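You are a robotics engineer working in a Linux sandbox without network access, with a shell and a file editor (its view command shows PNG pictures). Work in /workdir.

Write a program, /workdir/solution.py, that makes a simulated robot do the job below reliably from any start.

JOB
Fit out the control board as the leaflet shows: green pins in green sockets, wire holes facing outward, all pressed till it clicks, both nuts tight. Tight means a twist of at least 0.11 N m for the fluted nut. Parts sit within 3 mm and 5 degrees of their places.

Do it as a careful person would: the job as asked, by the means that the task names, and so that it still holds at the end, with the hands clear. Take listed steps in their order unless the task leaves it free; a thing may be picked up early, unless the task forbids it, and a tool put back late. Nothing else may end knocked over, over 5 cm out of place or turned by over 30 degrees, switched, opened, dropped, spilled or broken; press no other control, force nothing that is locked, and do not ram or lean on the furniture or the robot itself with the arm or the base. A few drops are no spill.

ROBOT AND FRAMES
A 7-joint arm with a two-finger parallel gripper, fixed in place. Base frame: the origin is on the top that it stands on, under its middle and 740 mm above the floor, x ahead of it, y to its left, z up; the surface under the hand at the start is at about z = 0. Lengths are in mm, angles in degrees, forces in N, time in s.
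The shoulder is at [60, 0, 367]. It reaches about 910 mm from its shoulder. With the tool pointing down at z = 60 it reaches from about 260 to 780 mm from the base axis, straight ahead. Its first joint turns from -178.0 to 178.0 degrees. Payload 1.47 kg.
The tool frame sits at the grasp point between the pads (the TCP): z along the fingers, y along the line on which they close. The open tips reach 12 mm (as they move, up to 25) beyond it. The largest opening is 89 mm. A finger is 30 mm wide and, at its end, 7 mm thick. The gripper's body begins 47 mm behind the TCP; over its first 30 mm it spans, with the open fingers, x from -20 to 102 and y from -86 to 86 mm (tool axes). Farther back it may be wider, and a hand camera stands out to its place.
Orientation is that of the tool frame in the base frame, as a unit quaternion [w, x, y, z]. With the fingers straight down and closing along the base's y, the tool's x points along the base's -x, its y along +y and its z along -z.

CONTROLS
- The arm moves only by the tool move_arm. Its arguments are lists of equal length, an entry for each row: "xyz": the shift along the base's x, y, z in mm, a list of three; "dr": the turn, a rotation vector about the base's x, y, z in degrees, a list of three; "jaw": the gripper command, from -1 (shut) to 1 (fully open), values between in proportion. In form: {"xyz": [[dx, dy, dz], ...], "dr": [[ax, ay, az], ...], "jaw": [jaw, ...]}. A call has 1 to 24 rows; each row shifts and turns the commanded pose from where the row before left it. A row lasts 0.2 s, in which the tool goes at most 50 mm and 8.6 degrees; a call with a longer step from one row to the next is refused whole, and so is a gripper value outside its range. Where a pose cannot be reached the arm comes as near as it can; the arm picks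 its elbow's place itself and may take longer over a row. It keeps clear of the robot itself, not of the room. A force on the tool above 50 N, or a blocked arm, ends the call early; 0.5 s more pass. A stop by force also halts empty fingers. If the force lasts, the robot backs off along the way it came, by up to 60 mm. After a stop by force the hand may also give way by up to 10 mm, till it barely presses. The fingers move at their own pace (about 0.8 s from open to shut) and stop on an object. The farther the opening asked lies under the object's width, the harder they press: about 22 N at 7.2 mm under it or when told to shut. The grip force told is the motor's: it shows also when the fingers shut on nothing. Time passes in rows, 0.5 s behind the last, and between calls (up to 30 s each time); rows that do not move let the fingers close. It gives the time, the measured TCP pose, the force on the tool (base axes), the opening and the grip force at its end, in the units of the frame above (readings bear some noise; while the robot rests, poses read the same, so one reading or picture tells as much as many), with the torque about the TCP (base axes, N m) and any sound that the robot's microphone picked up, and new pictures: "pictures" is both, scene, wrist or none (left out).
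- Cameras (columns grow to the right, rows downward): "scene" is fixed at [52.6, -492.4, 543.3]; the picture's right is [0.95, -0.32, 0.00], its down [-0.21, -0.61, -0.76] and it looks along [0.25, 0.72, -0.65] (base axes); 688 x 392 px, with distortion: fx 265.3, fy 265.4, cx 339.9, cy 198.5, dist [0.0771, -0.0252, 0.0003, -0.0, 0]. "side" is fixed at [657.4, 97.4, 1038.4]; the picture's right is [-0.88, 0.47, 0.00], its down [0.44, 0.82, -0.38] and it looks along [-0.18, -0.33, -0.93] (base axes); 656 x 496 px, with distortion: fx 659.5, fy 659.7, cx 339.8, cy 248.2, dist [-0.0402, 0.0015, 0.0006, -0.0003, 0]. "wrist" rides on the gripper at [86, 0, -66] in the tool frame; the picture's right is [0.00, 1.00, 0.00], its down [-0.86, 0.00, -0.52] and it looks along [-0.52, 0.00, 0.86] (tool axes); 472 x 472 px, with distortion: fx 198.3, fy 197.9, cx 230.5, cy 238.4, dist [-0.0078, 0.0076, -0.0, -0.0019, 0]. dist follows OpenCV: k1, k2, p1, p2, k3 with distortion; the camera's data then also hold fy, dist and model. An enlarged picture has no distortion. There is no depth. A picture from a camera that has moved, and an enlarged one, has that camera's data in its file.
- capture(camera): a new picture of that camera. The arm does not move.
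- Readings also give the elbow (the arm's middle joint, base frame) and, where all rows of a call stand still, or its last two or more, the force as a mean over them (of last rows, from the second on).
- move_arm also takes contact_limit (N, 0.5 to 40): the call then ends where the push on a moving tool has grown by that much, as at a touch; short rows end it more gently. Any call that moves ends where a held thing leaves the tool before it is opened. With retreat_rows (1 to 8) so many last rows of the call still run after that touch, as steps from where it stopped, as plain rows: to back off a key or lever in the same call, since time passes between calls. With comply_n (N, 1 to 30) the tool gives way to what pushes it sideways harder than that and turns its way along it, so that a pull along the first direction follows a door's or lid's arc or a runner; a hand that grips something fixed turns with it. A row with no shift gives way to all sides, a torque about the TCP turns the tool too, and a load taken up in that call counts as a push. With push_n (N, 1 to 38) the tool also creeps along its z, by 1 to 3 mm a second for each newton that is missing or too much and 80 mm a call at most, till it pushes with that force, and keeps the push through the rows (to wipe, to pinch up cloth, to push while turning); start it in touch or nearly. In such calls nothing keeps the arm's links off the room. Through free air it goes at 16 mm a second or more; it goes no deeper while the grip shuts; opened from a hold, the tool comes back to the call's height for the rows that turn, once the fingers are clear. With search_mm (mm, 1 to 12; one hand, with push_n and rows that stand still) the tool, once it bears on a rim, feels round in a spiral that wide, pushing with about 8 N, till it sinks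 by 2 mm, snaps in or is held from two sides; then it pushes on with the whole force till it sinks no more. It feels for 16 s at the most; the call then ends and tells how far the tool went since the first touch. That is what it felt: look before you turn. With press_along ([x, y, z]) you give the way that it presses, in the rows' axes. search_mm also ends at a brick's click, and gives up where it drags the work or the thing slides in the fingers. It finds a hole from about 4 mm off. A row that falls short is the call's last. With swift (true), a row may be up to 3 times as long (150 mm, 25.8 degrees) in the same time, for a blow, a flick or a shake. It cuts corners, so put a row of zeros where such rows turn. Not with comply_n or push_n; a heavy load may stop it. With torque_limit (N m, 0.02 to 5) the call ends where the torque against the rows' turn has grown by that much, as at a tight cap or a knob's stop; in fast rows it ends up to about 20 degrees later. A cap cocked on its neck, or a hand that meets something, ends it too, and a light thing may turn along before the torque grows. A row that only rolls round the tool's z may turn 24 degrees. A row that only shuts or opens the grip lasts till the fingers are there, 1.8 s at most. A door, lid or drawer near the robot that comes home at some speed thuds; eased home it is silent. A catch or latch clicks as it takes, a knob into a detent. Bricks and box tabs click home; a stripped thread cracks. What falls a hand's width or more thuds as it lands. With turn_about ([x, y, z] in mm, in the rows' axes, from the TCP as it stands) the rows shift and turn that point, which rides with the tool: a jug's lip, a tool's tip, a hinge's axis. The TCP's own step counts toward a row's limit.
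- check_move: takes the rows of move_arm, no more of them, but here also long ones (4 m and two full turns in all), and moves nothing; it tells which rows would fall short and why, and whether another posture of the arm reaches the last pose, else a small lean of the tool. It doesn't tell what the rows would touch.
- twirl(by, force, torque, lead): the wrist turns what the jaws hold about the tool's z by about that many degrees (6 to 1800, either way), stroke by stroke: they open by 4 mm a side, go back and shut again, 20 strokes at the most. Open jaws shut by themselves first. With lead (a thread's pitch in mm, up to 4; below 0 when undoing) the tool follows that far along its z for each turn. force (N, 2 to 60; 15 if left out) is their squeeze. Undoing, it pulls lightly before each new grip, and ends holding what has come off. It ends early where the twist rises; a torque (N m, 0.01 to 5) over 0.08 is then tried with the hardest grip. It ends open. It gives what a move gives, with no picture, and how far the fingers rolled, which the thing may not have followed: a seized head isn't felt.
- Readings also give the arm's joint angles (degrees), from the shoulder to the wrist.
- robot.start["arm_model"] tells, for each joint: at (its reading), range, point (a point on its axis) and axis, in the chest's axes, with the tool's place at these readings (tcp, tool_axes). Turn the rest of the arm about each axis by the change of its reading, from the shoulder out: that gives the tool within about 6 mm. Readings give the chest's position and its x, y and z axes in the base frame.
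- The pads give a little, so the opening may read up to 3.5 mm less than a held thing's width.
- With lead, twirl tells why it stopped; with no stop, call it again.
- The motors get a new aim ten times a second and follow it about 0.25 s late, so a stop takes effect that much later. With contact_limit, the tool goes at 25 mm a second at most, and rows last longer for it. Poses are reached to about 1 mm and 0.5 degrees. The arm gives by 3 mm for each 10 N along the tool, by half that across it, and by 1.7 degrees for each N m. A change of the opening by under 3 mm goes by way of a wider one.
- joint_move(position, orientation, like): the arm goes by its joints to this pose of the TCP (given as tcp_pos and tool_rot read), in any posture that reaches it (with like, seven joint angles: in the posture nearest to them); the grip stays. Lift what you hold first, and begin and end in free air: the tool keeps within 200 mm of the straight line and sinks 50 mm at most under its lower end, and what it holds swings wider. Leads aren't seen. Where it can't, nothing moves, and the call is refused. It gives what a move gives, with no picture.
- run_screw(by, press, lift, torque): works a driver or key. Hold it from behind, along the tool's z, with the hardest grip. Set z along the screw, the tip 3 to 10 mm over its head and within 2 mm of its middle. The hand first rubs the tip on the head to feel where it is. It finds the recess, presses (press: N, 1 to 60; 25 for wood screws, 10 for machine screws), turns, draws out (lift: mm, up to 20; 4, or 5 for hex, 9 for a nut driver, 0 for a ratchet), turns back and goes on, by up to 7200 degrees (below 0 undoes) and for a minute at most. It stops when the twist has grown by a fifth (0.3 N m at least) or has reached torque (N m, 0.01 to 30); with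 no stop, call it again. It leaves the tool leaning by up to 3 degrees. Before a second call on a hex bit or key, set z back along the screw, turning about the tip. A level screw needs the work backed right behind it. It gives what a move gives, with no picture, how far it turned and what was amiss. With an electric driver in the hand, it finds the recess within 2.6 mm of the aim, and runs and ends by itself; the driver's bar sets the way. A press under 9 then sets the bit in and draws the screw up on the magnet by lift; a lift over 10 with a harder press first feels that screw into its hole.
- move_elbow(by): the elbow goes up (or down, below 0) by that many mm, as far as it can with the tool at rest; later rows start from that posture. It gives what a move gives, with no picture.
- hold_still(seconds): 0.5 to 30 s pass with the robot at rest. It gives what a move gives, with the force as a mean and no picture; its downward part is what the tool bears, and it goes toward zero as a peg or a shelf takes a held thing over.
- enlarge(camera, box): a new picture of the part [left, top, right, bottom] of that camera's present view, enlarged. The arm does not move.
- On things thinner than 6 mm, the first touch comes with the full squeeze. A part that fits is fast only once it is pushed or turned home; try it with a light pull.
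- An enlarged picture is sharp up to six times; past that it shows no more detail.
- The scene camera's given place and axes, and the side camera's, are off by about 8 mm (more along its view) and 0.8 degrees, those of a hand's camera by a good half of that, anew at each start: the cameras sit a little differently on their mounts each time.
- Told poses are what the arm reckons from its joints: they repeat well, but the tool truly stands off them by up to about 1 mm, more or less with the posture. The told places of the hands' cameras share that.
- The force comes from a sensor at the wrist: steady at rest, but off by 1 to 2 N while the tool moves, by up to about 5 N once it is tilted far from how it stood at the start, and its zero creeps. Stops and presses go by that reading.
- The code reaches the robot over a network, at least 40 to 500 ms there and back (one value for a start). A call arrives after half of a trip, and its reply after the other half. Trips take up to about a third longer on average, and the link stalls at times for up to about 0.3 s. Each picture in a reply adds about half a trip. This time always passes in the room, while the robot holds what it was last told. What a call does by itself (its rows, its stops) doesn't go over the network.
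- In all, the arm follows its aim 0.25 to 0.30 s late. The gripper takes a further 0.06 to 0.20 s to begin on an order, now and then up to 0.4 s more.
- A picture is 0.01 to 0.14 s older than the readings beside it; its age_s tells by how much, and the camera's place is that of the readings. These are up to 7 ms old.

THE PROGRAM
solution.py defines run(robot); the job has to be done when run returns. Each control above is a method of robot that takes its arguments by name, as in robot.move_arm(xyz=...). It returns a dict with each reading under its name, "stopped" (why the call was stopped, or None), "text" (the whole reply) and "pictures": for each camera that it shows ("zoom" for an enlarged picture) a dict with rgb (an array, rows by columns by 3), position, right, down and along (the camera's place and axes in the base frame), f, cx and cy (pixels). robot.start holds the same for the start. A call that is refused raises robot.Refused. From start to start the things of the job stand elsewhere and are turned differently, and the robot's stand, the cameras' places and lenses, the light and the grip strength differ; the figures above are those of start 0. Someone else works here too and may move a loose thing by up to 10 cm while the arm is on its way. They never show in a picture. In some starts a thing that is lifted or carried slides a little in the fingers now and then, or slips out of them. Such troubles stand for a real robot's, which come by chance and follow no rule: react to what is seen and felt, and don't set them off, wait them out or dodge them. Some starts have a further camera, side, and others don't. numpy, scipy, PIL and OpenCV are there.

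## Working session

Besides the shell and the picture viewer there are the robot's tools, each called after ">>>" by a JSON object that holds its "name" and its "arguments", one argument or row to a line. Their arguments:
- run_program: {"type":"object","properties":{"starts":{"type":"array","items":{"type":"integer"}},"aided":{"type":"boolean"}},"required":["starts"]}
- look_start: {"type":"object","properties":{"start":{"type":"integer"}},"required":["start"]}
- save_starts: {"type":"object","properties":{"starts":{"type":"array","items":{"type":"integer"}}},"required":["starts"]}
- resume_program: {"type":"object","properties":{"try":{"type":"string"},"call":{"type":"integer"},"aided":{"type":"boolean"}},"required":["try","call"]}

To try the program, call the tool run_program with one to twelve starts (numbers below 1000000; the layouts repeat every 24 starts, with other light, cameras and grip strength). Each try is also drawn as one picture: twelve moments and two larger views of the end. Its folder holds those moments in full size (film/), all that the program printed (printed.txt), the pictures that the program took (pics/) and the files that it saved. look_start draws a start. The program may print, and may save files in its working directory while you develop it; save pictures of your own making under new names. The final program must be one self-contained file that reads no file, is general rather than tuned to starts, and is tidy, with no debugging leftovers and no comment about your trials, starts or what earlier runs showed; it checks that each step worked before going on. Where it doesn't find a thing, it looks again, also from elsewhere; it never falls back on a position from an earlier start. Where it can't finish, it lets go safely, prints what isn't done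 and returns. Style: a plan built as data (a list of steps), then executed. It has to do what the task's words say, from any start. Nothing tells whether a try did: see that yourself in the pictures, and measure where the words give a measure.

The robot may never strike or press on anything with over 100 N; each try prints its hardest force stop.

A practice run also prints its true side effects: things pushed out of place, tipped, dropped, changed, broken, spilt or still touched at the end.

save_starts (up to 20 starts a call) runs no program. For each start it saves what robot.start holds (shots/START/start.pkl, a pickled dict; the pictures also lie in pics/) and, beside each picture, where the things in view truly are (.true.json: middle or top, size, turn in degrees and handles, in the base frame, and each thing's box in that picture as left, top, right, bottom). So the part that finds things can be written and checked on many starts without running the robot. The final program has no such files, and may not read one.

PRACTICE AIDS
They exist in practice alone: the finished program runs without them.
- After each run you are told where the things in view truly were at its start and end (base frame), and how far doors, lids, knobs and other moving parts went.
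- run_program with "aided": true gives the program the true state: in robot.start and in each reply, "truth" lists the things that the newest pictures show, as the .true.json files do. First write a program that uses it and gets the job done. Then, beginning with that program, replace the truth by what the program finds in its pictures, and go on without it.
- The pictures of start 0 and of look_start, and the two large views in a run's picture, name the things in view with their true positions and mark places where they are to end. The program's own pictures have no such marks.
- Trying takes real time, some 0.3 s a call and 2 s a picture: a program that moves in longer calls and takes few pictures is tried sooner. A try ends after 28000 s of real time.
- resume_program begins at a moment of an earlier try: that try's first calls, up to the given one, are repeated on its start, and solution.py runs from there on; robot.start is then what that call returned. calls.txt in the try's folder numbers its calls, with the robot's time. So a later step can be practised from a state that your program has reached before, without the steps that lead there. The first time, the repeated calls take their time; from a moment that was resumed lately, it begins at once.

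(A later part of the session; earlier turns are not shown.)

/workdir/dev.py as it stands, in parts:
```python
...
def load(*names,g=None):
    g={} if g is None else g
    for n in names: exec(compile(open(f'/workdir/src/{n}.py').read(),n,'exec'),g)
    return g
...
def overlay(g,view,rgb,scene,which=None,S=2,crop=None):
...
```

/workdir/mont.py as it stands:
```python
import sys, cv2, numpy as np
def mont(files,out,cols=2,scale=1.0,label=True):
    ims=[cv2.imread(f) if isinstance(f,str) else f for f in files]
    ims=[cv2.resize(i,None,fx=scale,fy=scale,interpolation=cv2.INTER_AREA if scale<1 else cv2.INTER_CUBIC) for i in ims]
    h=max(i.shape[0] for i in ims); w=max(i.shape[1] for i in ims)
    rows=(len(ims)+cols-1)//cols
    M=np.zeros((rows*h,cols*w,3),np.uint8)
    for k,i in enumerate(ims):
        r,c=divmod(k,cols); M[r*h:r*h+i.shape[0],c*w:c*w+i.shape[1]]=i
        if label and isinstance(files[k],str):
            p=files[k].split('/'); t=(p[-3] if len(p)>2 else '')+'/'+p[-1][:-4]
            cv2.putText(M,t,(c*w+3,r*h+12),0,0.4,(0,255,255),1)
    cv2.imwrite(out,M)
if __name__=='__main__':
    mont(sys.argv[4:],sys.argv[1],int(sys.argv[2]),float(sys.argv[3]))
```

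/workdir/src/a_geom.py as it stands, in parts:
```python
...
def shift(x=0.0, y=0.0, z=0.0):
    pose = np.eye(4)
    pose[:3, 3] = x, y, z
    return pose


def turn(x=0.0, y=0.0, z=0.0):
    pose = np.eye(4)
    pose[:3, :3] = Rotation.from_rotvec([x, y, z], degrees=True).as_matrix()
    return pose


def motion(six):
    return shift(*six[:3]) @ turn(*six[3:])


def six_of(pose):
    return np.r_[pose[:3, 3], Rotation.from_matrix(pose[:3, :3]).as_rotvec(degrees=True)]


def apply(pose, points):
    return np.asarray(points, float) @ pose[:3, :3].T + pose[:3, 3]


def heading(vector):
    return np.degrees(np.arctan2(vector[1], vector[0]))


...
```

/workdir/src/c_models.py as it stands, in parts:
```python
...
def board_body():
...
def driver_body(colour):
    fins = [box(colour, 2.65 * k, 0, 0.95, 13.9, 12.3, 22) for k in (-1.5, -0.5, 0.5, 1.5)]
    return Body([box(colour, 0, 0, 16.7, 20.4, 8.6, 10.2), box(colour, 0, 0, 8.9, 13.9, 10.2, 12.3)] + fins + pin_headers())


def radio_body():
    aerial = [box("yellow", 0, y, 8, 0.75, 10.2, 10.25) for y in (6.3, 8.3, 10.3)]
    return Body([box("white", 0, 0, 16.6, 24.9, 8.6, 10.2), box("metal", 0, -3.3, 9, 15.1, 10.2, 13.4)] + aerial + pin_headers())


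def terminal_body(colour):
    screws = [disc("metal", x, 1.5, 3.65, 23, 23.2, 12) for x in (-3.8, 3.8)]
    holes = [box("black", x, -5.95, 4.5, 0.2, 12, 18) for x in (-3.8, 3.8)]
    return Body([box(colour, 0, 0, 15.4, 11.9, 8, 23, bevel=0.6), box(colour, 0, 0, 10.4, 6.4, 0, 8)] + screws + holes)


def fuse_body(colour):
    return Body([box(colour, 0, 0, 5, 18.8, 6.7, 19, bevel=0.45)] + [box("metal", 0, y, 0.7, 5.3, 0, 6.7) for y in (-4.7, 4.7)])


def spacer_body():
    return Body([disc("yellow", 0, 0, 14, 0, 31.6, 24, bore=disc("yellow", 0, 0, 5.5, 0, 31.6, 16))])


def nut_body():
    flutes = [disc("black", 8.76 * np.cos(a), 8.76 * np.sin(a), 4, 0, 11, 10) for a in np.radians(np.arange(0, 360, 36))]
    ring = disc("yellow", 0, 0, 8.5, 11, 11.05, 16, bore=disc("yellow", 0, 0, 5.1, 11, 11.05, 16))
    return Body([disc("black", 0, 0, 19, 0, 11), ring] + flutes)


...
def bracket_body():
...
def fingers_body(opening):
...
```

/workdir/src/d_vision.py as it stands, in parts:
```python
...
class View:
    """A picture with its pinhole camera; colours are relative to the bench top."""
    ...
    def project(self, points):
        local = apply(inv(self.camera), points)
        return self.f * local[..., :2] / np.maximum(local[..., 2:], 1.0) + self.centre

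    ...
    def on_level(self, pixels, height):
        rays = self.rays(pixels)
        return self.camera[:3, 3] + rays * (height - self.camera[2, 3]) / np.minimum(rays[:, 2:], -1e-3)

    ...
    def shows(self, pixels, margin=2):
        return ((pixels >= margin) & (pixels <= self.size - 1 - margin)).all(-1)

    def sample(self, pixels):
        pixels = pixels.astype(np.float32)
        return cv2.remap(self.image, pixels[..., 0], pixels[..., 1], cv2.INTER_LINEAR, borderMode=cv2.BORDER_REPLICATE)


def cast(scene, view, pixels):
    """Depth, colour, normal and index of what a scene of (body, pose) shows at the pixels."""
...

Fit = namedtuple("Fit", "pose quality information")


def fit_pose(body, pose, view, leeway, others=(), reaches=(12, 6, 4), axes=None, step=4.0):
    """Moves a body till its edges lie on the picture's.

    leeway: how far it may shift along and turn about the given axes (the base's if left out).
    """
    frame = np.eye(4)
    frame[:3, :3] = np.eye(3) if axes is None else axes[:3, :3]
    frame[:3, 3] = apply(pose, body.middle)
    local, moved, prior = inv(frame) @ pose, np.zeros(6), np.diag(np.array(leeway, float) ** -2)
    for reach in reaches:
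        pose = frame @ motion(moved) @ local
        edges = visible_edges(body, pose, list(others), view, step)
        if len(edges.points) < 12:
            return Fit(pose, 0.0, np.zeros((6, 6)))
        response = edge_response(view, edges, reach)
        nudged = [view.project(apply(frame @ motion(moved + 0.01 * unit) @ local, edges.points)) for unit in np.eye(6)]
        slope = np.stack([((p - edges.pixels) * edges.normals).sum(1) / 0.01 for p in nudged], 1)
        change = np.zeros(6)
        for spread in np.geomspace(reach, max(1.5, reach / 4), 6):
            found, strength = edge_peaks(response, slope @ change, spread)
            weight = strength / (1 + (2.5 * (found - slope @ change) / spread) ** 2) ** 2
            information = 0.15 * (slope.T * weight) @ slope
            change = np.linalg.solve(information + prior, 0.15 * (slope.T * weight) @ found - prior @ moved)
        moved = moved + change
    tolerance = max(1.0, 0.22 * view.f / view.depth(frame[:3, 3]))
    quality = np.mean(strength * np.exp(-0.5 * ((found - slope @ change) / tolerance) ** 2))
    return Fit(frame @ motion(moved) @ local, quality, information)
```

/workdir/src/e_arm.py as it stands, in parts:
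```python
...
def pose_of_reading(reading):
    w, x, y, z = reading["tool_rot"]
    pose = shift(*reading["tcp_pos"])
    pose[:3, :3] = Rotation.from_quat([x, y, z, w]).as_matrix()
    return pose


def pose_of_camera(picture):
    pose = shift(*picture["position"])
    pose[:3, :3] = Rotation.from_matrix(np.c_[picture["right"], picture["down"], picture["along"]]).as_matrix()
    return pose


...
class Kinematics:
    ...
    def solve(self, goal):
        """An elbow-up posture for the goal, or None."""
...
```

View /workdir/tmp/a.png

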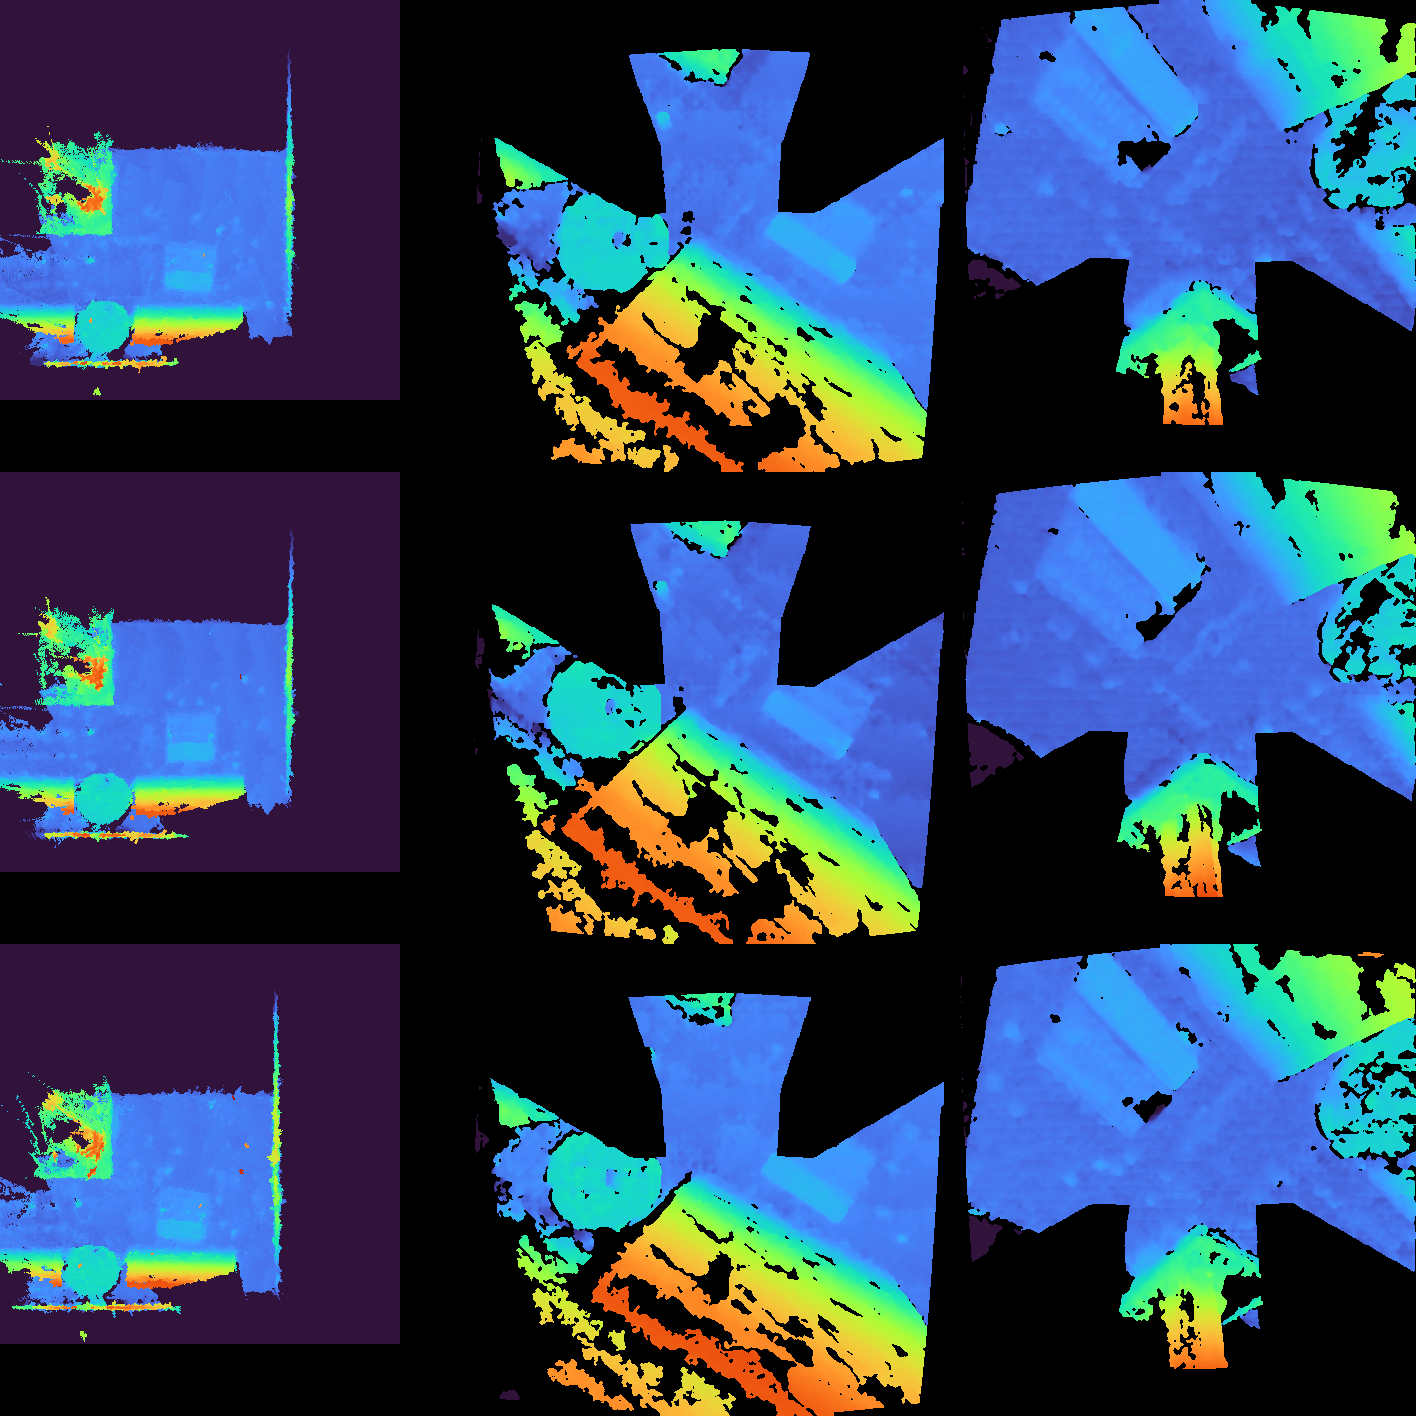

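```bash
cd /workdir && cat > t_cal.py <<'E'
from dev import *
import time,sys
globals().update(load('a_geom','b_colour','b_shape','c_models','d_vision','e_arm'))
BOARD=board_body()
def bench_of(out):
    px=np.concatenate([p['rgb'][100:260,120:350].reshape(-1,3) for p in out if p['tag'][0]=='stereo2' and abs(p['tag'][1])<20]).astype(float)
    c=np.log(px+1); ch=c[:,0]-c[:,2]; m=(ch>0.15)&(ch<0.8)&(c[:,1]<c[:,0])
    return np.median(px[m],0)
def calib(sights,B0,use=(1,1)):
    # sights: (told camera, fit, nominal pose or None for board)
    def res(x):
        D=motion(x[:6]); B=B0@motion(x[6:]); r=[x[:6]/[6,6,8,.6,.6,.6],x[6:]/[30,30,0.7,0.1,0.1,10]]
        for cam,fit,pose,body,slack in sights:
            if not use[pose is not None]: continue
            pred=cam@inv(cam@D)@(B if pose is None else pose)
            e=np.r_[apply(pred,body.middle)-apply(fit.pose,body.middle),six_of(pred@inv(fit.pose))[3:]]
            C=inv(fit.information+1e-6*np.eye(6))+np.diag(np.array(slack)**2)
            r.append(np.linalg.solve(np.linalg.cholesky(C),e))
        return np.concatenate(r)
    s=least_squares(res,np.zeros(12),loss='soft_l1'); return s.x[:6],B0@motion(s.x[6:]),s.fun[12:].reshape(-1,6)
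if __name__=='__main__':
  cal={}
  for s in range(12):
    out,truth,st=pickle.load(open(f'data/{s}.pkl','rb')); bench=bench_of(out)
    t=[t for t in truth if t['name']=='control board'][0]; B0=shift(*t['centre'][:2])@turn(z=t['yaw'])
    sights=[]; q=[]
    for p in out:
        if p['tag'][0]=='board':
            v=View(p,pose_of_camera(p),bench); f=fit_pose(BOARD,B0,v,[8,8,8,1,1,1.5],reaches=(20,10,5,3)); q.append(f.quality)
            sights.append((v.camera,f,None,BOARD,[.35,.35,.35,.08,.08,.08]))
        if p['tag'][0]=='fingers':
            v=View(p,pose_of_camera(p),bench); T=pose_of_reading(p['last']); body=fingers_body(p['last']['gripper_width'])
            f=fit_pose(body,T,v,[8,8,8,.5,.5,.5],reaches=(60,40,20,10,5,3)); q.append(f.quality)
            sights.append((v.camera,f,T,body,[.15,.15,.15,.2,.2,.2])); cam=v.camera; mount=inv(T)@cam
    d,B,r=calib(sights,B0); d1,_,_=calib(sights,B0,(1,0))
    tip=lambda d: apply(mount@motion(d)@inv(mount),[0,0,25])-[0,0,25]
    print(s,bench,np.array(q),'d',d,'board',six_of(inv(B0)@B)[[0,1,2,5]],'\n    tip',tip(d),'board only - all',tip(d1)-tip(d),'res',norm(r,axis=1))
    cal[s]=(motion(d),B,bench)
  pickle.dump(cal,open('data/cal.pkl','wb'))
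E
time python3 t_cal.py
```

```text
0 [144. 126. 100.] [0.74 0.77 0.7  0.72 0.26 0.68] d [ 0.87  0.86  8.59 -0.16  0.34  0.03] board [ 1.13 -0.08  0.48 -0.04] 
    tip [-5.43  1.59  6.66] board only - all [-0.72  0.24 -0.12] res [ 1.36  2.72  0.44  1.53 24.46  2.96]
1 [176. 167. 142.] [0.76 0.77 0.42 0.73 0.55 0.72] d [ 1.05 -4.05 -8.08 -0.17  0.38  0.23] board [-0.25 -0.81  0.49  0.3 ] 
    tip [ 7.36  1.77 -5.1 ] board only - all [-0.33 -0.44  0.28] res [1.13 1.94 3.78 0.96 0.88 0.71]
2 [130. 113.  82.] [0.75 0.78 0.72 0.71 0.51 0.65] d [ 0.64 -2.07  4.46 -0.15 -0.05  0.06] board [-0.09 -0.18 -0.54 -0.07] 
    tip [-0.77  0.49  4.66] board only - all [ 0.76  0.03 -0.68] res [1.63 2.1  1.6  1.99 7.18 7.85]
3 [147. 132. 107.] [0.79 0.8  0.32 0.74 0.25 0.41] d [ 1.48  0.32  1.47  0.34 -0.13 -0.27] board [ 0.71 -2.2   6.38  0.16] 
    tip [-0.48  1.33  1.6 ] board only - all [-0.54  0.04  6.15] res [ 5.27  2.54 24.51  4.39 27.63  3.42]
4 [137. 117.  86.] [0.73 0.74 0.68 0.41 0.22 0.18] d [-2.66 -2.72  3.2  -0.68  0.02  0.26] board [-2.38  1.46  7.09  0.61] 
    tip [-0.41 -2.73  3.12] board only - all [-4.44 -1.47  7.1 ] res [ 9.64 12.47  4.96  5.28  6.25 17.95]
5 [159. 145. 112.] [0.75 0.79 0.73 0.75 0.22 0.33] d [ 2.47  1.29  6.06 -0.11 -0.21 -0.58] board [-0.68  0.6   1.9   0.  ] 
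    tip [-4.43  2.29  4.34] board only - all [-0.61  0.37  1.67] res [ 1.86  2.12  0.96  2.12 24.43  2.74]
6 [165. 143. 110.] [0.78 0.79 0.74 0.74 0.14 0.74] d [ 2.37 -2.71  0.77 -0.18  0.11  0.1 ] board [-0.21 -1.62  1.28 -0.12] 
    tip [1.64 2.57 1.79] board only - all [-0.3   0.02  0.91] res [ 1.04  1.26  1.08  0.86 29.66  8.22]
7 [151. 136. 105.] [0.76 0.48 0.7  0.74 0.55 0.74] d [-1.07 -4.46 -3.03 -0.25  0.19 -0.24] board [ 0.95 -1.32 -0.63  0.46] 
    tip [ 4.98 -0.56 -0.66] board only - all [ 0.26 -1.27  0.11] res [ 1.44 11.6   2.56  2.89  1.54  2.1 ]
8 [147. 127.  95.] [0.78 0.8  0.42 0.74 0.48 0.66] d [-2.62  4.16  1.54  0.1   0.29 -0.26] board [-0.04 -1.09 -0.39  0.13] 
    tip [-4.21 -1.88 -0.68] board only - all [ 0.17  0.91 -0.97] res [ 3.39  2.11 21.52  3.31  4.59  7.49]
9 [166. 145. 114.] [0.48 0.47 0.41 0.74 0.5  0.67] d [ 1.99  4.54  4.64  0.03 -0.24 -0.11] board [ 3.91 -0.34 -0.03  0.28] 
    tip [-6.23  1.53  1.69] board only - all [ 1.24 -0.41  0.43] res [ 4.14 11.31 14.06 13.78  1.32  1.88]
10 [134. 115.  87.] [0.75 0.76 0.71 0.73 0.29 0.61] d [ 0.54  1.18  7.6   0.13  0.18 -0.27] board [-0.79 -0.13  1.53  0.02] 
    tip [-4.72  1.05  6.1 ] board only - all [-0.78  0.99  0.57] res [ 1.78  3.19  0.34  2.33 18.19  3.  ]
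11 [147. 134. 108.] [0.2  0.23 0.16 0.23 0.2  0.18] d [-2.16 -0.12 -5.69 -0.33  0.39 -0.42] board [-0.01 -1.5  -0.06  0.21] 
    tip [ 2.55 -1.09 -5.32] board only - all [3.78 0.8  2.18] res [ 5.59  5.7   8.82 21.2  11.02  8.42]
real	0m14.419s
user	0m24.398s
sys	0m0.316s
```

```bash
cd /workdir && cat > t_col.py <<'E'
from t_cal import *
cal=pickle.load(open('data/cal.pkl','rb'))
def options(t):
    n=t['name']; c=t['centre']; P=shift(c[0],c[1],0.5)@turn(z=t['yaw'])
    if n=='axis driver': return [(driver_body('purple'),P)]
    if n=='extruder driver': return [(driver_body('red'),P)]
    if n=='radio module': return [(radio_body(),P)]
    if n=='terminal block': return [(terminal_body(k),P) for k in('green','orange')]
    if n=='flat fuse': return [(fuse_body(k),shift(*c)@turn(z=t['yaw'])@turn(y=90)@shift(z=-9.5)) for k in('blue','red')]
    if n=='tall spacer': return [(spacer_body(),P)]
    if n=='fluted nut': return [(nut_body(),P)]
    if n=='fan bracket': return [(bracket_body(),P)]
if __name__=='__main__':
  S={}; ims=[]
  def gather(name,body,pose,v):
    g=np.mgrid[0:472:2,0:472:2].T.reshape(-1,2).astype(float); d,col,nrm,ix=cast([(body,pose)],v,g); col=col.reshape(236,236); im=np.log(v.image[::2,::2]); up=nrm[:,2].reshape(236,236)>0.7
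    for k in np.unique(col):
        m=cv2.erode((col==k).astype(np.uint8),np.ones((3,3)))>0
        if k==0 and name=='board': continue
        if m.sum()>10: x=im[m]; S.setdefault((COLOUR_NAMES[k],name if k else ''),[]).append(x[np.random.choice(len(x),200)])
  for s in (0,1,2,5,6,7,8,10):
    out,truth,st=pickle.load(open(f'data/{s}.pkl','rb')); D,B,bench=cal[s]
    for p in out:
        v=View(p,pose_of_camera(p)@D,bench)
        if p['tag'][0]=='part':
            R=[(fit_pose(b,P,v,[3,3,.5,.3,.3,3],reaches=(10,5,3)),b) for b,P in options(p['tag'][1])]; f,b=max(R,key=lambda r:r[0].quality)
            if f.quality>0.45: gather(p['tag'][1]['name'],b,f.pose,v)
            if s==5: ims.append(overlay(globals(),v,p['rgb'],[(b,f.pose)],S=2,crop=260)); cv2.putText(ims[-1],'%.2f'%f.quality,(5,20),0,.6,(255,255,255))
        if p['tag'][0]=='board':
            f=fit_pose(BOARD,B,v,[3,3,3,.3,.3,.3],reaches=(5,3))
            if f.quality>0.65: gather('board',BOARD,f.pose,v)
  mont(ims,'tmp/a.png',5,1)
  pickle.dump(S,open('data/col.pkl','wb'))
  for k in sorted(S):
    x=np.concatenate(S[k]); l=x.mean(1); c=x-l[:,None]; m=np.median(c,0); u=m/norm(m); w=np.cross(u,np.ones(3)/3**.5)
    print(f'{k[0]:7s}{k[1]:16s}',len(S[k]),'rgb',np.round((np.exp(np.median(x,0))-.05)*[150,131,104]),'light',np.percentile(l,[5,50,95]),'sat',np.percentile(c@u,[5,50,95]),'hue',np.percentile(c@w,[5,95]))
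E
python3 t_col.py
```

```text
bench                   112 rgb [147. 128. 100.] light [-0.5   0.02  0.23] sat [-0.18  0.01  0.05] hue [-0.02  0.04]
black  axis driver      18 rgb [51. 42. 35.] light [-1.36 -0.97 -0.43] sat [-0.1   0.06  0.18] hue [-0.16  0.17]
black  board            32 rgb [33. 32. 31.] light [-2.15 -1.21 -0.38] sat [0.01 0.18 0.33] hue [-0.03  0.07]
black  extruder driver  12 rgb [62. 46. 34.] light [-1.28 -0.9  -0.01] sat [-0.06  0.13  0.32] hue [-0.11  0.12]
black  fluted nut       8 rgb [50. 47. 45.] light [-1.61 -0.86 -0.23] sat [-0.09  0.19  0.23] hue [-0.02  0.02]
black  radio module     8 rgb [61. 50. 36.] light [-1.25 -0.85 -0.23] sat [-0.05  0.13  0.25] hue [-0.01  0.03]
blue   flat fuse        8 rgb [ 57. 118. 177.] light [-0.41 -0.11  0.03] sat [0.82 0.98 1.04] hue [-0.03  0.03]
green  axis driver      17 rgb [53. 88. 41.] light [-1.15 -0.68 -0.34] sat [0.23 0.41 0.56] hue [-0.21  0.26]
green  board            32 rgb [28. 63. 31.] light [-1.75 -1.05 -0.31] sat [0.35 0.56 0.76] hue [-0.18  0.25]
green  extruder driver  13 rgb [ 73. 104.  51.] light [-0.89 -0.48  0.  ] sat [0.13 0.34 0.48] hue [-0.18  0.21]
green  radio module     8 rgb [ 68. 107.  50.] light [-0.71 -0.5  -0.13] sat [0.25 0.42 0.55] hue [-0.17  0.23]
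green  terminal block   16 rgb [ 62. 121.  73.] light [-0.98 -0.35 -0.07] sat [0.3  0.49 0.6 ] hue [-0.04  0.18]
lime   fan bracket      4 rgb [113. 136.  73.] light [-0.47 -0.13  0.1 ] sat [0.2  0.28 0.39] hue [-0.06  0.12]
metal  board            32 rgb [54. 61. 69.] light [-1.4  -0.66  0.08] sat [0.06 0.34 1.12] hue [-0.04  0.16]
metal  flat fuse        16 rgb [173. 167. 170.] light [-0.23  0.33  0.7 ] sat [0.19 0.24 0.28] hue [-0.02  0.01]
metal  radio module     8 rgb [136. 126. 116.] light [-0.09  0.04  0.5 ] sat [0.1  0.15 0.24] hue [-0.01  0.01]
metal  terminal block   16 rgb [117. 113. 114.] light [-0.73 -0.05  0.6 ] sat [0.16 0.23 0.27] hue [-0.02  0.02]
mint   board            32 rgb [79. 83. 72.] light [-1.63 -0.41  0.18] sat [0.03 0.18 0.21] hue [-0.03  0.06]
orange board            32 rgb [87. 41. 20.] light [-1.75 -0.99 -0.19] sat [0.24 0.64 1.07] hue [-0.14  0.13]
orange terminal block   8 rgb [175.  98.  55.] light [-0.95 -0.19  0.12] sat [0.39 0.57 0.83] hue [-0.09  0.05]
pcb    board            32 rgb [41. 58. 88.] light [-1.16 -0.66  0.31] sat [0.3  0.7  1.04] hue [-0.05  0.14]
purple axis driver      20 rgb [50. 28. 62.] light [-1.88 -0.93 -0.45] sat [0.27 0.72 1.2 ] hue [-0.13  0.09]
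red    extruder driver  16 rgb [105.  27.  18.] light [-2.11 -1.03 -0.46] sat [0.45 1.01 1.75] hue [-0.23  0.13]
red    flat fuse        8 rgb [184.  59.  54.] light [-0.76 -0.35 -0.07] sat [0.49 0.67 0.97] hue [-0.16  0.07]
white  board            32 rgb [145. 139. 136.] light [-0.19  0.14  0.36] sat [0.13 0.21 0.24] hue [-0.01  0.01]
white  radio module     7 rgb [184. 172. 161.] light [0.19 0.34 0.44] sat [0.15 0.17 0.2 ] hue [-0.01  0.01]
yellow tall spacer      16 rgb [138. 107.  50.] light [-1.09 -0.28  0.22] sat [0.3  0.49 0.73] hue [-0.02  0.03]
```

View /workdir/tmp/a.png

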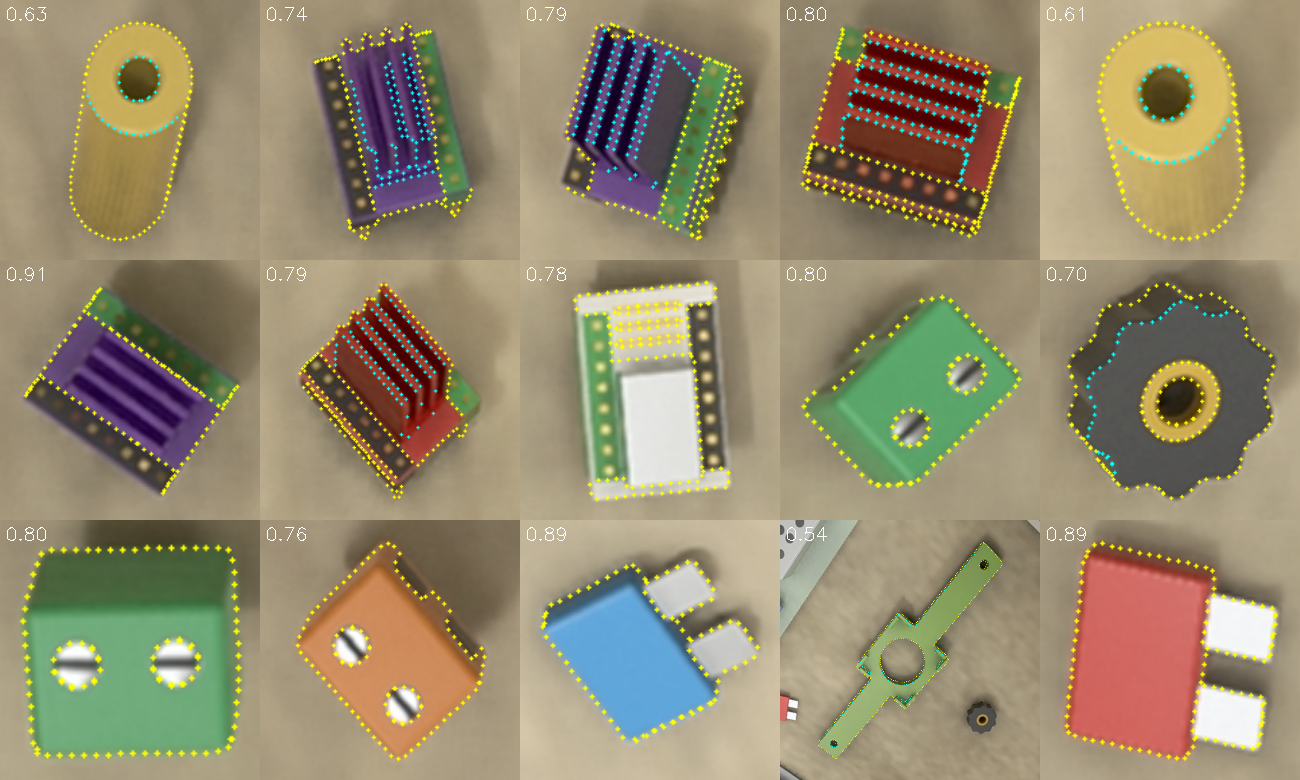

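```bash
cd /workdir && cat > src/b_colour.py <<'E'
# ---------------------------------------------------------------- colours
# Each colour as it shows beside a bench top of BENCH, and how far its lightness, depth and hue vary.

BENCH = np.array([150.0, 131.0, 104.0])
COLOURS = {
    "bench": ((138, 119, 91), 0.30, 0.07, 0.03), "black": ((42, 39, 37), 0.50, 0.12, 0.06),
    "green": ((58, 112, 60), 0.42, 0.12, 0.13), "red": ((140, 36, 28), 0.55, 0.35, 0.13),
    "purple": ((52, 30, 72), 0.45, 0.30, 0.09), "orange": ((170, 92, 50), 0.38, 0.15, 0.06),
    "blue": ((55, 115, 175), 0.30, 0.12, 0.05), "pcb": ((41, 60, 95), 0.40, 0.22, 0.06),
    "white": ((170, 162, 156), 0.22, 0.05, 0.025), "metal": ((140, 135, 134), 0.45, 0.06, 0.025),
    "yellow": ((150, 116, 54), 0.42, 0.13, 0.04), "lime": ((105, 132, 62), 0.30, 0.10, 0.06),
    "mint": ((105, 110, 96), 0.45, 0.06, 0.04),
}
COLOUR_NAMES = list(COLOURS)
COLOUR_MEANS = np.log([rgb / BENCH + 0.05 for rgb, *_ in COLOURS.values()])


def colour_evidence(image):
    """For each pixel and colour: from -1 (surely not that colour) to 1 (that, and not the bench)."""
    grey, logs, odds = np.ones(3) / np.sqrt(3), np.log(image), []
    for mean, (_, lightness, depth, hue) in zip(COLOUR_MEANS, COLOURS.values()):
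        tint = (mean - mean.mean()) / norm(mean - mean.mean())
        scaled = (logs - mean) @ np.array([grey / np.sqrt(3) / lightness, tint / depth, np.cross(grey, tint) / hue]).T
        odds.append((1 + (scaled ** 2).sum(-1) / 6) ** -4.5 / (lightness * depth * hue))
    odds = np.stack(odds, -1)
    otherwise = 0.7 * odds[..., :1] + 0.3 * odds.mean(-1, keepdims=True) + 0.1
    return np.clip(np.log(odds / otherwise) / 3.5, -1, 1).astype(np.float32)


E
cat > src/d_find.py <<'E'
def agreement(body, pose, view, others=()):
    """How well the picture's colours bear out the body at this pose, and over what area in mm²."""
    corners = view.project(apply(pose, body.points))
    low, high = np.maximum(corners.min(0), 0), np.minimum(corners.max(0), view.size - 1)
    if (high - low < 4).any():
        return -1.0, 0.0
    step = (high - low).max() / 64
    pixels = np.mgrid[low[0]:high[0]:step, low[1]:high[1]:step].reshape(2, -1).T
    depth, colour, _, index = cast([(body, pose)] + list(others), view, pixels)
    own = index == 0
    if own.sum() < 20:
        return -1.0, 0.0
    evidence = colour_evidence(view.sample(pixels[None, own])[0])
    return evidence[np.arange(own.sum()), colour[own]].mean(), ((step * depth[own] / view.f) ** 2).sum()


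def slide_by_colour(body, poses, view, within):
    """Slides each pose over the bench to where the colours suit it best; the best come first."""
    middle = apply(poses[0], body.middle)
    scale = view.f / view.depth(middle)
    cells, spare = 20, int(np.ceil(within / body.radius * 18))
    step, centre = body.radius * scale / 18, view.project(middle)
    wide = centre + step * np.mgrid[-cells - spare:cells + spare + 1, -cells - spare:cells + spare + 1].T
    evidence = colour_evidence(view.sample(wide, step / 2)) * view.shows(wide, 0)[..., None]
    window = wide[spare:-spare, spare:-spare].reshape(-1, 2)
    ranked = []
    for pose in poses:
        _, colour, _, index = cast([(body, pose)], view, window)
        score = np.zeros((2 * spare + 1,) * 2, np.float32)
        for k in np.unique(colour[index == 0]):
            stencil = (colour == k).astype(np.float32).reshape(2 * cells + 1, -1)
            score += cv2.matchTemplate(np.ascontiguousarray(evidence[..., k]), stencil, cv2.TM_CCORR)
        _, best, _, place = cv2.minMaxLoc(score)
        ends = view.on_level(centre + step * np.array([[spare, spare], place]) - step * spare, middle[2])
        ranked.append((best, shift(*(ends[1] - ends[0])) @ pose))
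    return [pose for _, pose in sorted(ranked, key=lambda entry: -entry[0])]


def turned_about(point, angle):
    return shift(*point) @ turn(z=angle) @ shift(*-np.asarray(point))


Sighting = namedtuple("Sighting", "pose quality agreement score")


def sight(body, pose, view, leeway, others=(), slack=2.5):
    """Fits a body whose edges are expected within so many mm, and rates the result."""
    reach = int(np.clip(slack * view.f / view.depth(apply(pose, body.middle)), 5, 60))
    reaches = [r for r in (reach, reach // 2, reach // 4) if r > 4] + [4]
    fit = fit_pose(body, pose, view, leeway, others, reaches)
    colours, area = agreement(body, fit.pose, view, others)
    return Sighting(fit.pose, fit.quality, colours, max(colours, 0) * area * (0.3 + fit.quality))


def search(body, rests, view, near, within, others=(), sag=0.5):
    """Finds a body that lies in one of its resting poses, turned any way, near a place on the bench."""
    spot = np.r_[near[:2], 0]
    trials = [shift(*spot) @ turn(z=yaw) @ rest for rest in rests for yaw in range(0, 360, 15)]
    leads = []
    for pose in slide_by_colour(body, trials, view, within):
        if len(leads) < 2 + len(rests) and all(norm(six_of(inv(lead) @ pose)[3:]) > 25 for lead in leads):
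            leads.append(pose)
    sightings = []
    for lead in leads:
        finer = [turned_about(apply(lead, body.middle), angle) @ lead for angle in (-9, -6, -3, 0, 3, 6, 9)]
        pose = slide_by_colour(body, finer, view, body.radius / 6)[0]
        sightings.append(sight(body, pose, view, [5, 5, sag, 0.5, 0.5, 8], others, body.radius / 25 + 1.5))
    return max(sightings, key=lambda s: s.score)


E
python3 - <<'E'
import re
s=open('/workdir/src/d_vision.py').read()
s=s.replace('''    def sample(self, pixels):
        pixels = pixels.astype(np.float32)
        return cv2.remap(self.image, pixels''','''    def sample(self, pixels, blur=0.0):
        pixels = pixels.astype(np.float32)
        image = cv2.GaussianBlur(self.image, (0, 0), blur) if blur > 0.6 else self.image
        return cv2.remap(image, pixels''')
open('/workdir/src/d_vision.py','w').write(s)
E
cat > t_find.py <<'E'
from dev import *
import time,sys
globals().update(load('a_geom','b_colour','b_shape','c_models','d_vision','d_find','e_arm'))
from t_cal import bench_of,calib
BOARD=board_body()
def rest(body,R):
    P=apply(R,body.points); m=apply(R,body.middle); return shift(-m[0],-m[1],-P[:,2].min()+0.5)@R
cal={}
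for s in range(12):
    out,truth,st=pickle.load(open(f'data/{s}.pkl','rb')); bench=bench_of(out); t0=time.time()
    t=[t for t in truth if t['name']=='control board'][0]; Bt=shift(*t['centre'][:2])@turn(z=t['yaw'])
    V=[View(p,pose_of_camera(p),bench) for p in out if p['tag'][0]=='board']
    S=search(BOARD,[np.eye(4)],V[0],np.array(t['centre'])+[15,-10,0],40,sag=8); B=S.pose; B0=shift(*B[:2,3])@turn(z=heading(B[:,0])); D=np.eye(4)
    print(s,'search',six_of(inv(Bt)@B),np.array(S[1:]))
    sights=[];q=[]
    for k,v in enumerate(V):
        told=v.camera; P=told@inv(told@D)@B
        P=slide_by_colour(BOARD,[P],v,15)[0] if k else P
        P=sight(BOARD,P,v,[8,8,8,1,1,1.5],slack=5).pose
        f=fit_pose(BOARD,P,v,[8,8,8,1,1,1.5],reaches=(4,3)); q.append(f.quality)
        sights.append((told,f,None,BOARD,[.35,.35,.35,.08,.08,.08])); d,B,r=calib(sights,B0); D=motion(d)
    d1=d
    for p in out:
        if p['tag'][0]=='fingers':
            v=View(p,pose_of_camera(p),bench); T=pose_of_reading(p['last']); body=fingers_body(p['last']['gripper_width']); mount=inv(T)@v.camera
            f=fit_pose(body,v.camera@inv(v.camera@D)@T,v,[2,2,2,.3,.3,.3],reaches=(16,8,4,3)); q.append(f.quality)
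            sights.append((v.camera,f,T,body,[.15,.15,.15,.2,.2,.2]))
    d,B,r=calib(sights,B0)
    tip=lambda d: apply(mount@motion(d)@inv(mount),[0,0,25])-[0,0,25]
    print('  ',np.array(q),'d',d,'board',six_of(inv(Bt)@B)[[0,1,2,5]],'\n    board only - all',tip(d1)-tip(d),'res',norm(r,axis=1),'t %.1f'%(time.time()-t0))
    cal[s]=(motion(d),B,bench)
pickle.dump(cal,open('data/cal.pkl','wb'))
E
export OMP_NUM_THREADS=1; python3 t_find.py
```

```text
0 search [-1.99 -1.49  9.27 -0.13  0.13 -0.03] [    0.75     0.75 22723.75]
   [0.75 0.78 0.7  0.72 0.54 0.7 ] d [ 1.28  0.83  8.57 -0.17  0.26  0.17] board [ 1.16 -0.1   0.51 -0.2 ] 
    board only - all [-0.74  0.02 -0.1 ] res [1.3  2.91 0.56 1.51 1.94 2.37] t 2.2
1 search [ 0.81 -4.97 -7.74 -0.25  0.35  0.57] [    0.77     0.76 24598.75]
   [0.77 0.49 0.69 0.73 0.55 0.71] d [ 0.67 -4.09 -8.16 -0.17  0.57  0.17] board [ 0.51 -0.62  0.55  0.41] 
    board only - all [-0.27  1.59 -0.62] res [ 1.84 15.01  1.55  1.44  0.48  0.79] t 2.2
2 search [ 0.35 -1.23  3.61  0.03  0.2  -0.01] [    0.76     0.77 23732.34]
   [0.76 0.78 0.73 0.71 0.51 0.67] d [ 0.41 -1.84  4.22 -0.14  0.02 -0.15] board [-0.03 -0.16 -0.26  0.14] 
    board only - all [ 0.82  0.   -0.36] res [1.25 1.96 1.72 1.84 0.96 3.16] t 2.2
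3 search [ 3.17 -4.01  8.07 -0.01 -0.29 -0.12] [    0.79     0.81 25360.99]
   [0.79 0.5  0.73 0.74 0.63 0.78] d [ 1.76 -3.67  7.81  0.16 -0.05 -0.14] board [ 0.95 -1.14  0.01  0.01] 
    board only - all [-0.29  1.19 -1.96] res [ 2.88 15.72  1.4   1.55  2.32  2.03] t 2.3
4 search [ 1.36  3.49 11.93  0.24  0.27  0.86] [    0.74     0.78 22590.87]
   [0.74 0.46 0.69 0.52 0.58 0.67] d [-4.69 -1.35 11.95 -0.4   0.14  0.58] board [ 0.88 -0.74 -0.23  0.27] 
    board only - all [-0.34 -0.07 -1.53] res [ 3.02 16.83  1.27  1.99  1.12  0.72] t 2.2
5 search [-2.72 -0.16  8.19  0.15 -0.13 -0.58] [    0.76     0.75 23123.35]
   [0.76 0.79 0.73 0.75 0.55 0.7 ] d [ 3.16  1.45  7.9  -0.   -0.3  -0.55] board [-0.47  0.67  0.15 -0.05] 
    board only - all [ 0.3  -0.12  0.01] res [1.1  1.25 1.2  1.12 1.03 2.42] t 2.2
6 search [-0.3  -5.3   2.18 -0.09  0.22 -0.04] [    0.78     0.77 24607.49]
   [0.78 0.46 0.74 0.43 0.14 0.23] d [ 7.2  -5.21  1.13 -0.18  0.21 -0.07] board [0.79 1.97 0.2  0.05] 
    board only - all [ 1.   -0.39 -0.81] res [ 6.38 13.37  6.85  8.66  3.48  3.23] t 2.3
7 search [ 3.71 -3.6  -3.75 -0.13  0.14  0.25] [    0.77     0.77 24589.22]
   [0.77 0.5  0.7  0.22 0.54 0.73] d [-1.47 -4.02 -3.66 -0.12  0.4  -0.26] board [ 1.62 -1.24  0.18  0.48] 
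    board only - all [ 0.62  0.46 -0.66] res [ 1.6  19.61  1.62 25.06  2.11  4.07] t 2.2
8 search [-3.83  1.37  1.01 -0.27 -0.05 -0.14] [    0.78     0.79 25289.8 ]
   [0.78 0.48 0.72 0.74 0.48 0.58] d [-2.15  3.67  2.16  0.01  0.06 -0.02] board [-1.59 -1.69 -1.04 -0.13] 
    board only - all [ 0.63 -0.79 -0.49] res [ 1.05 10.47  3.6   1.33  1.52  1.16] t 2.3
9 search [-3.06  1.81  5.02  0.89  2.25 -0.48] [   0.23    0.6  9220.98]
   [0.34 0.17 0.34 0.74 0.14 0.13] d [  6.19 -15.37   4.9   -3.81  -0.44  -0.26] board [ 2.71  2.35 -0.04 -0.14] 
    board only - all [ 0.97  0.23 -0.18] res [ 5.45 26.41 10.01 20.23  2.73  3.9 ] t 2.4
10 search [-2.19 -1.09  9.3  -0.04 -0.2  -0.3 ] [    0.77     0.77 23584.06]
   [0.77 0.77 0.71 0.73 0.56 0.72] d [ 0.98  1.35  7.82  0.18  0.08 -0.07] board [-0.79 -0.23  1.31 -0.2 ] 
    board only - all [-0.61  0.85  0.4 ] res [1.27 3.12 0.27 2.34 1.1  1.68] t 2.2
11 search [ 8.17  9.   -8.13  0.33 -0.53  0.1 ] [    0.76     0.67 20902.89]
   [0.76 0.76 0.71 0.79 0.49 0.56] d [-1.4   8.69 -7.83 -0.64 -0.46  0.01] board [-0.63 -0.22  0.2   0.06] 
    board only - all [ 0.59 -0.81 -0.06] res [1.6  1.4  1.16 2.66 1.21 1.64] t 2.1
```

```bash
cd /workdir && python3 - <<'E'
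s=open('/workdir/src/d_vision.py').read()
s=s.replace('''Fit = namedtuple("Fit", "pose quality information")
''','''def coarse_change(response, slope, leeway):
    """The motion that lays most edges on peaks, tried out along the ways that show most in the picture."""
    reach, rows = response.shape[1] // 2, np.arange(len(response))[:, None]
    strength = cv2.GaussianBlur((response / (response + 0.15)).astype(np.float32), (2 * reach + 1, 1), reach / 12)
    strength = np.pad(strength - strength.mean(1, keepdims=True), ((0, 0), (1, 1)))
    _, sizes, ways = np.linalg.svd(slope * leeway, full_matrices=False)
    spans = np.minimum(2.0, 0.6 * reach * np.sqrt(len(slope)) / np.maximum(sizes, 1e-9))
    change, grid = np.zeros(6), np.linspace(-1, 1, 21)
    for pair, part in (([0, 1], 1.0), ([2, 3], 0.6), ([0, 1], 0.5), ([2, 3], 0.3)):
        trials = change + np.array(list(product(grid, grid))) @ (part * spans[pair, None] * ways[pair] * leeway)
        offsets = np.clip(np.rint(slope @ trials.T).astype(int) + reach + 1, 0, 2 * reach + 2)
        change = trials[(strength[rows, offsets].mean(0) - 0.005 * ((trials / leeway) ** 2).sum(1)).argmax()]
    return change


Fit = namedtuple("Fit", "pose quality information")
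''')
s=s.replace('''        change = np.zeros(6)
        for spread in np.geomspace(reach, max(1.5, reach / 4), 6):''','''        change = coarse_change(response, slope, np.array(leeway, float)) if reach > 5 else np.zeros(6)
        for spread in np.geomspace(max(3.0, reach / 3), max(1.5, reach / 6), 6):''')
open('/workdir/src/d_vision.py','w').write(s)
E
export OMP_NUM_THREADS=1; python3 t_find.py
```

```text
0 search [-1.99 -1.49  9.28 -0.12  0.13 -0.03] [    0.75     0.75 22736.52]
   [0.75 0.78 0.7  0.72 0.54 0.7 ] d [ 1.28  0.83  8.57 -0.17  0.26  0.17] board [ 1.16 -0.11  0.51 -0.2 ] 
    board only - all [-0.74  0.02 -0.1 ] res [1.3  2.9  0.56 1.51 1.94 2.37] t 2.4
1 search [ 0.81 -4.97 -7.73 -0.25  0.35  0.57] [    0.77     0.76 24590.25]
   [0.77 0.49 0.69 0.73 0.55 0.71] d [ 0.66 -4.09 -8.13 -0.17  0.57  0.17] board [ 0.51 -0.63  0.52  0.41] 
    board only - all [-0.24  1.64 -0.67] res [ 1.87 15.04  1.54  1.47  0.51  0.72] t 2.3
2 search [ 0.35 -1.23  3.62  0.03  0.2  -0.01] [    0.76     0.77 23731.01]
   [0.76 0.78 0.73 0.71 0.51 0.67] d [ 0.41 -1.84  4.22 -0.14  0.02 -0.15] board [-0.03 -0.16 -0.27  0.15] 
    board only - all [ 0.82  0.01 -0.37] res [1.25 1.96 1.72 1.83 0.97 3.18] t 2.3
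3 search [ 3.17 -4.01  8.08 -0.01 -0.28 -0.12] [    0.79     0.81 25364.14]
   [0.79 0.8  0.73 0.74 0.63 0.78] d [ 1.97 -3.71  7.86  0.13 -0.17 -0.06] board [ 0.47 -1.34 -0.08 -0.08] 
    board only - all [-0.34 -0.29 -0.72] res [2.17 1.45 1.18 0.95 2.39 1.9 ] t 2.4
4 search [ 1.36  3.49 11.94  0.24  0.27  0.86] [    0.74     0.78 22593.62]
   [0.74 0.75 0.69 0.71 0.58 0.67] d [-4.49 -1.5  12.08 -0.48  0.02  0.63] board [ 0.43 -1.04 -0.1   0.24] 
    board only - all [-0.22 -0.13 -0.73] res [1.72 1.49 0.73 1.23 1.18 0.53] t 2.3
5 search [-2.72 -0.16  8.2   0.15 -0.13 -0.58] [    0.76     0.75 23107.7 ]
   [0.76 0.79 0.73 0.75 0.56 0.7 ] d [ 3.18  1.46  7.92  0.   -0.3  -0.52] board [-0.46  0.66  0.14 -0.08] 
    board only - all [ 0.32 -0.11 -0.  ] res [1.13 1.27 1.2  1.22 0.92 2.26] t 2.4
6 search [-0.31 -5.3   2.21 -0.08  0.18 -0.04] [    0.78     0.77 24638.33]
   [0.78 0.8  0.74 0.74 0.61 0.73] d [ 2.69 -3.94  1.49 -0.28  0.08  0.17] board [-0.41 -1.34  0.43 -0.2 ] 
    board only - all [-0.82 -0.21 -0.18] res [1.63 2.55 0.87 1.55 1.76 2.95] t 2.8
7 search [ 3.7  -3.6  -3.74 -0.12  0.14  0.25] [    0.77     0.77 24562.84]
   [0.77 0.5  0.7  0.74 0.54 0.73] d [-1.77 -4.49 -3.15 -0.25  0.54 -0.42] board [ 2.18 -0.67 -0.26  0.67] 
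    board only - all [ 0.53  2.01 -0.99] res [ 1.92 18.4   0.73  1.64  1.39  2.61] t 2.5
8 search [-3.83  1.37  1.02 -0.27 -0.05 -0.14] [    0.78     0.79 25244.73]
   [0.78 0.5  0.72 0.74 0.58 0.22] d [-3.96  5.41  0.75  0.29  0.19 -0.28] board [-2.38 -2.64  0.2   0.12] 
    board only - all [ 0.5  -0.79  1.12] res [2.25 8.3  3.31 5.8  9.65 2.45] t 2.5
9 search [-5.61  1.74  4.41  0.28  0.13  0.37] [    0.78     0.79 24605.08]
   [0.78 0.81 0.74 0.74 0.5  0.7 ] d [ 2.13  4.16  4.61 -0.18 -0.27  0.11] board [-0.89 -0.85 -0.12  0.2 ] 
    board only - all [ 0.78 -0.7  -0.41] res [0.83 2.   2.27 2.32 0.64 1.94] t 2.5
10 search [-2.19 -1.09  9.31 -0.04 -0.2  -0.3 ] [    0.77     0.77 23596.52]
   [0.77 0.77 0.71 0.73 0.56 0.72] d [ 0.94  1.43  7.61  0.18  0.09 -0.11] board [-0.78 -0.22  1.52 -0.16] 
    board only - all [-0.65  0.85  0.62] res [1.25 3.02 0.28 2.39 0.64 1.38] t 2.4
11 search [ 8.17  9.   -8.13  0.33 -0.53  0.1 ] [    0.76     0.67 20895.4 ]
   [0.76 0.76 0.71 0.79 0.49 0.56] d [-1.4   8.69 -7.83 -0.64 -0.46  0.01] board [-0.63 -0.21  0.2   0.06] 
    board only - all [ 0.59 -0.81 -0.05] res [1.6  1.4  1.16 2.66 1.21 1.59] t 2.4
```

```bash
cd /workdir && sed -i 's/^        P=slide_by_colour.*$//; s/slack=5).pose/slack=12 if k==1 else 5).pose/' t_find.py && export OMP_NUM_THREADS=1; python3 t_find.py | grep -v search
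```

```text
   [0.75 0.78 0.7  0.72 0.54 0.7 ] d [ 1.28  0.83  8.57 -0.17  0.26  0.17] board [ 1.16 -0.11  0.51 -0.2 ] 
    board only - all [-0.74  0.02 -0.1 ] res [1.3  2.9  0.56 1.51 1.94 2.37] t 2.7
   [0.77 0.77 0.69 0.73 0.55 0.71] d [ 0.94 -4.02 -8.1  -0.15  0.41  0.17] board [-0.19 -0.84  0.31  0.38] 
    board only - all [-0.36 -0.42 -0.08] res [1.17 1.75 0.79 1.34 0.87 0.38] t 2.5
   [0.76 0.78 0.73 0.71 0.51 0.67] d [ 0.41 -1.84  4.22 -0.14  0.02 -0.15] board [-0.03 -0.16 -0.27  0.15] 
    board only - all [ 0.82  0.01 -0.37] res [1.25 1.96 1.72 1.83 0.98 3.19] t 2.5
   [0.79 0.8  0.73 0.74 0.63 0.78] d [ 1.97 -3.71  7.86  0.13 -0.17 -0.06] board [ 0.47 -1.34 -0.08 -0.08] 
    board only - all [-0.34 -0.29 -0.72] res [2.17 1.46 1.18 0.95 2.39 1.9 ] t 2.5
   [0.74 0.75 0.69 0.71 0.58 0.67] d [-4.49 -1.5  12.08 -0.48  0.02  0.63] board [ 0.43 -1.04 -0.1   0.24] 
    board only - all [-0.22 -0.13 -0.73] res [1.72 1.48 0.73 1.22 1.18 0.53] t 2.6
   [0.76 0.79 0.73 0.75 0.56 0.7 ] d [ 3.18  1.46  7.92  0.   -0.3  -0.52] board [-0.46  0.66  0.14 -0.08] 
    board only - all [ 0.32 -0.11 -0.  ] res [1.13 1.28 1.2  1.22 0.92 2.27] t 2.5
   [0.78 0.8  0.74 0.74 0.61 0.73] d [ 2.69 -3.95  1.48 -0.28  0.08  0.17] board [-0.41 -1.34  0.43 -0.2 ] 
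    board only - all [-0.83 -0.21 -0.17] res [1.63 2.57 0.88 1.58 1.66 2.91] t 2.4
   [0.77 0.8  0.7  0.74 0.54 0.73] d [-1.64 -4.35 -3.15 -0.2   0.45 -0.48] board [ 1.8  -0.71 -0.4   0.73] 
    board only - all [ 0.05  0.85 -0.54] res [1.77 1.58 0.96 1.78 1.39 2.25] t 2.4
   [0.78 0.81 0.72 0.74 0.57 0.68] d [-2.68  5.12  0.31  0.18  0.33 -0.27] board [-0.6  -1.23  0.71  0.16] 
    board only - all [0.03 0.94 0.46] res [0.87 2.43 1.35 2.09 1.63 3.08] t 2.4
   [0.78 0.81 0.74 0.74 0.5  0.7 ] d [ 2.12  4.16  4.62 -0.18 -0.27  0.11] board [-0.89 -0.85 -0.12  0.2 ] 
    board only - all [ 0.78 -0.7  -0.42] res [0.83 2.   2.27 2.32 0.64 1.95] t 2.4
   [0.77 0.77 0.71 0.73 0.57 0.71] d [ 0.95  1.43  7.61  0.18  0.08 -0.1 ] board [-0.78 -0.23  1.53 -0.17] 
    board only - all [-0.65  0.86  0.63] res [1.23 3.03 0.29 2.42 0.7  1.36] t 2.6
   [0.76 0.76 0.71 0.79 0.49 0.56] d [-1.4   8.69 -7.83 -0.64 -0.46  0.01] board [-0.63 -0.21  0.2   0.06] 
    board only - all [ 0.59 -0.81 -0.06] res [1.6  1.4  1.16 2.66 1.21 1.59] t 2.6
```

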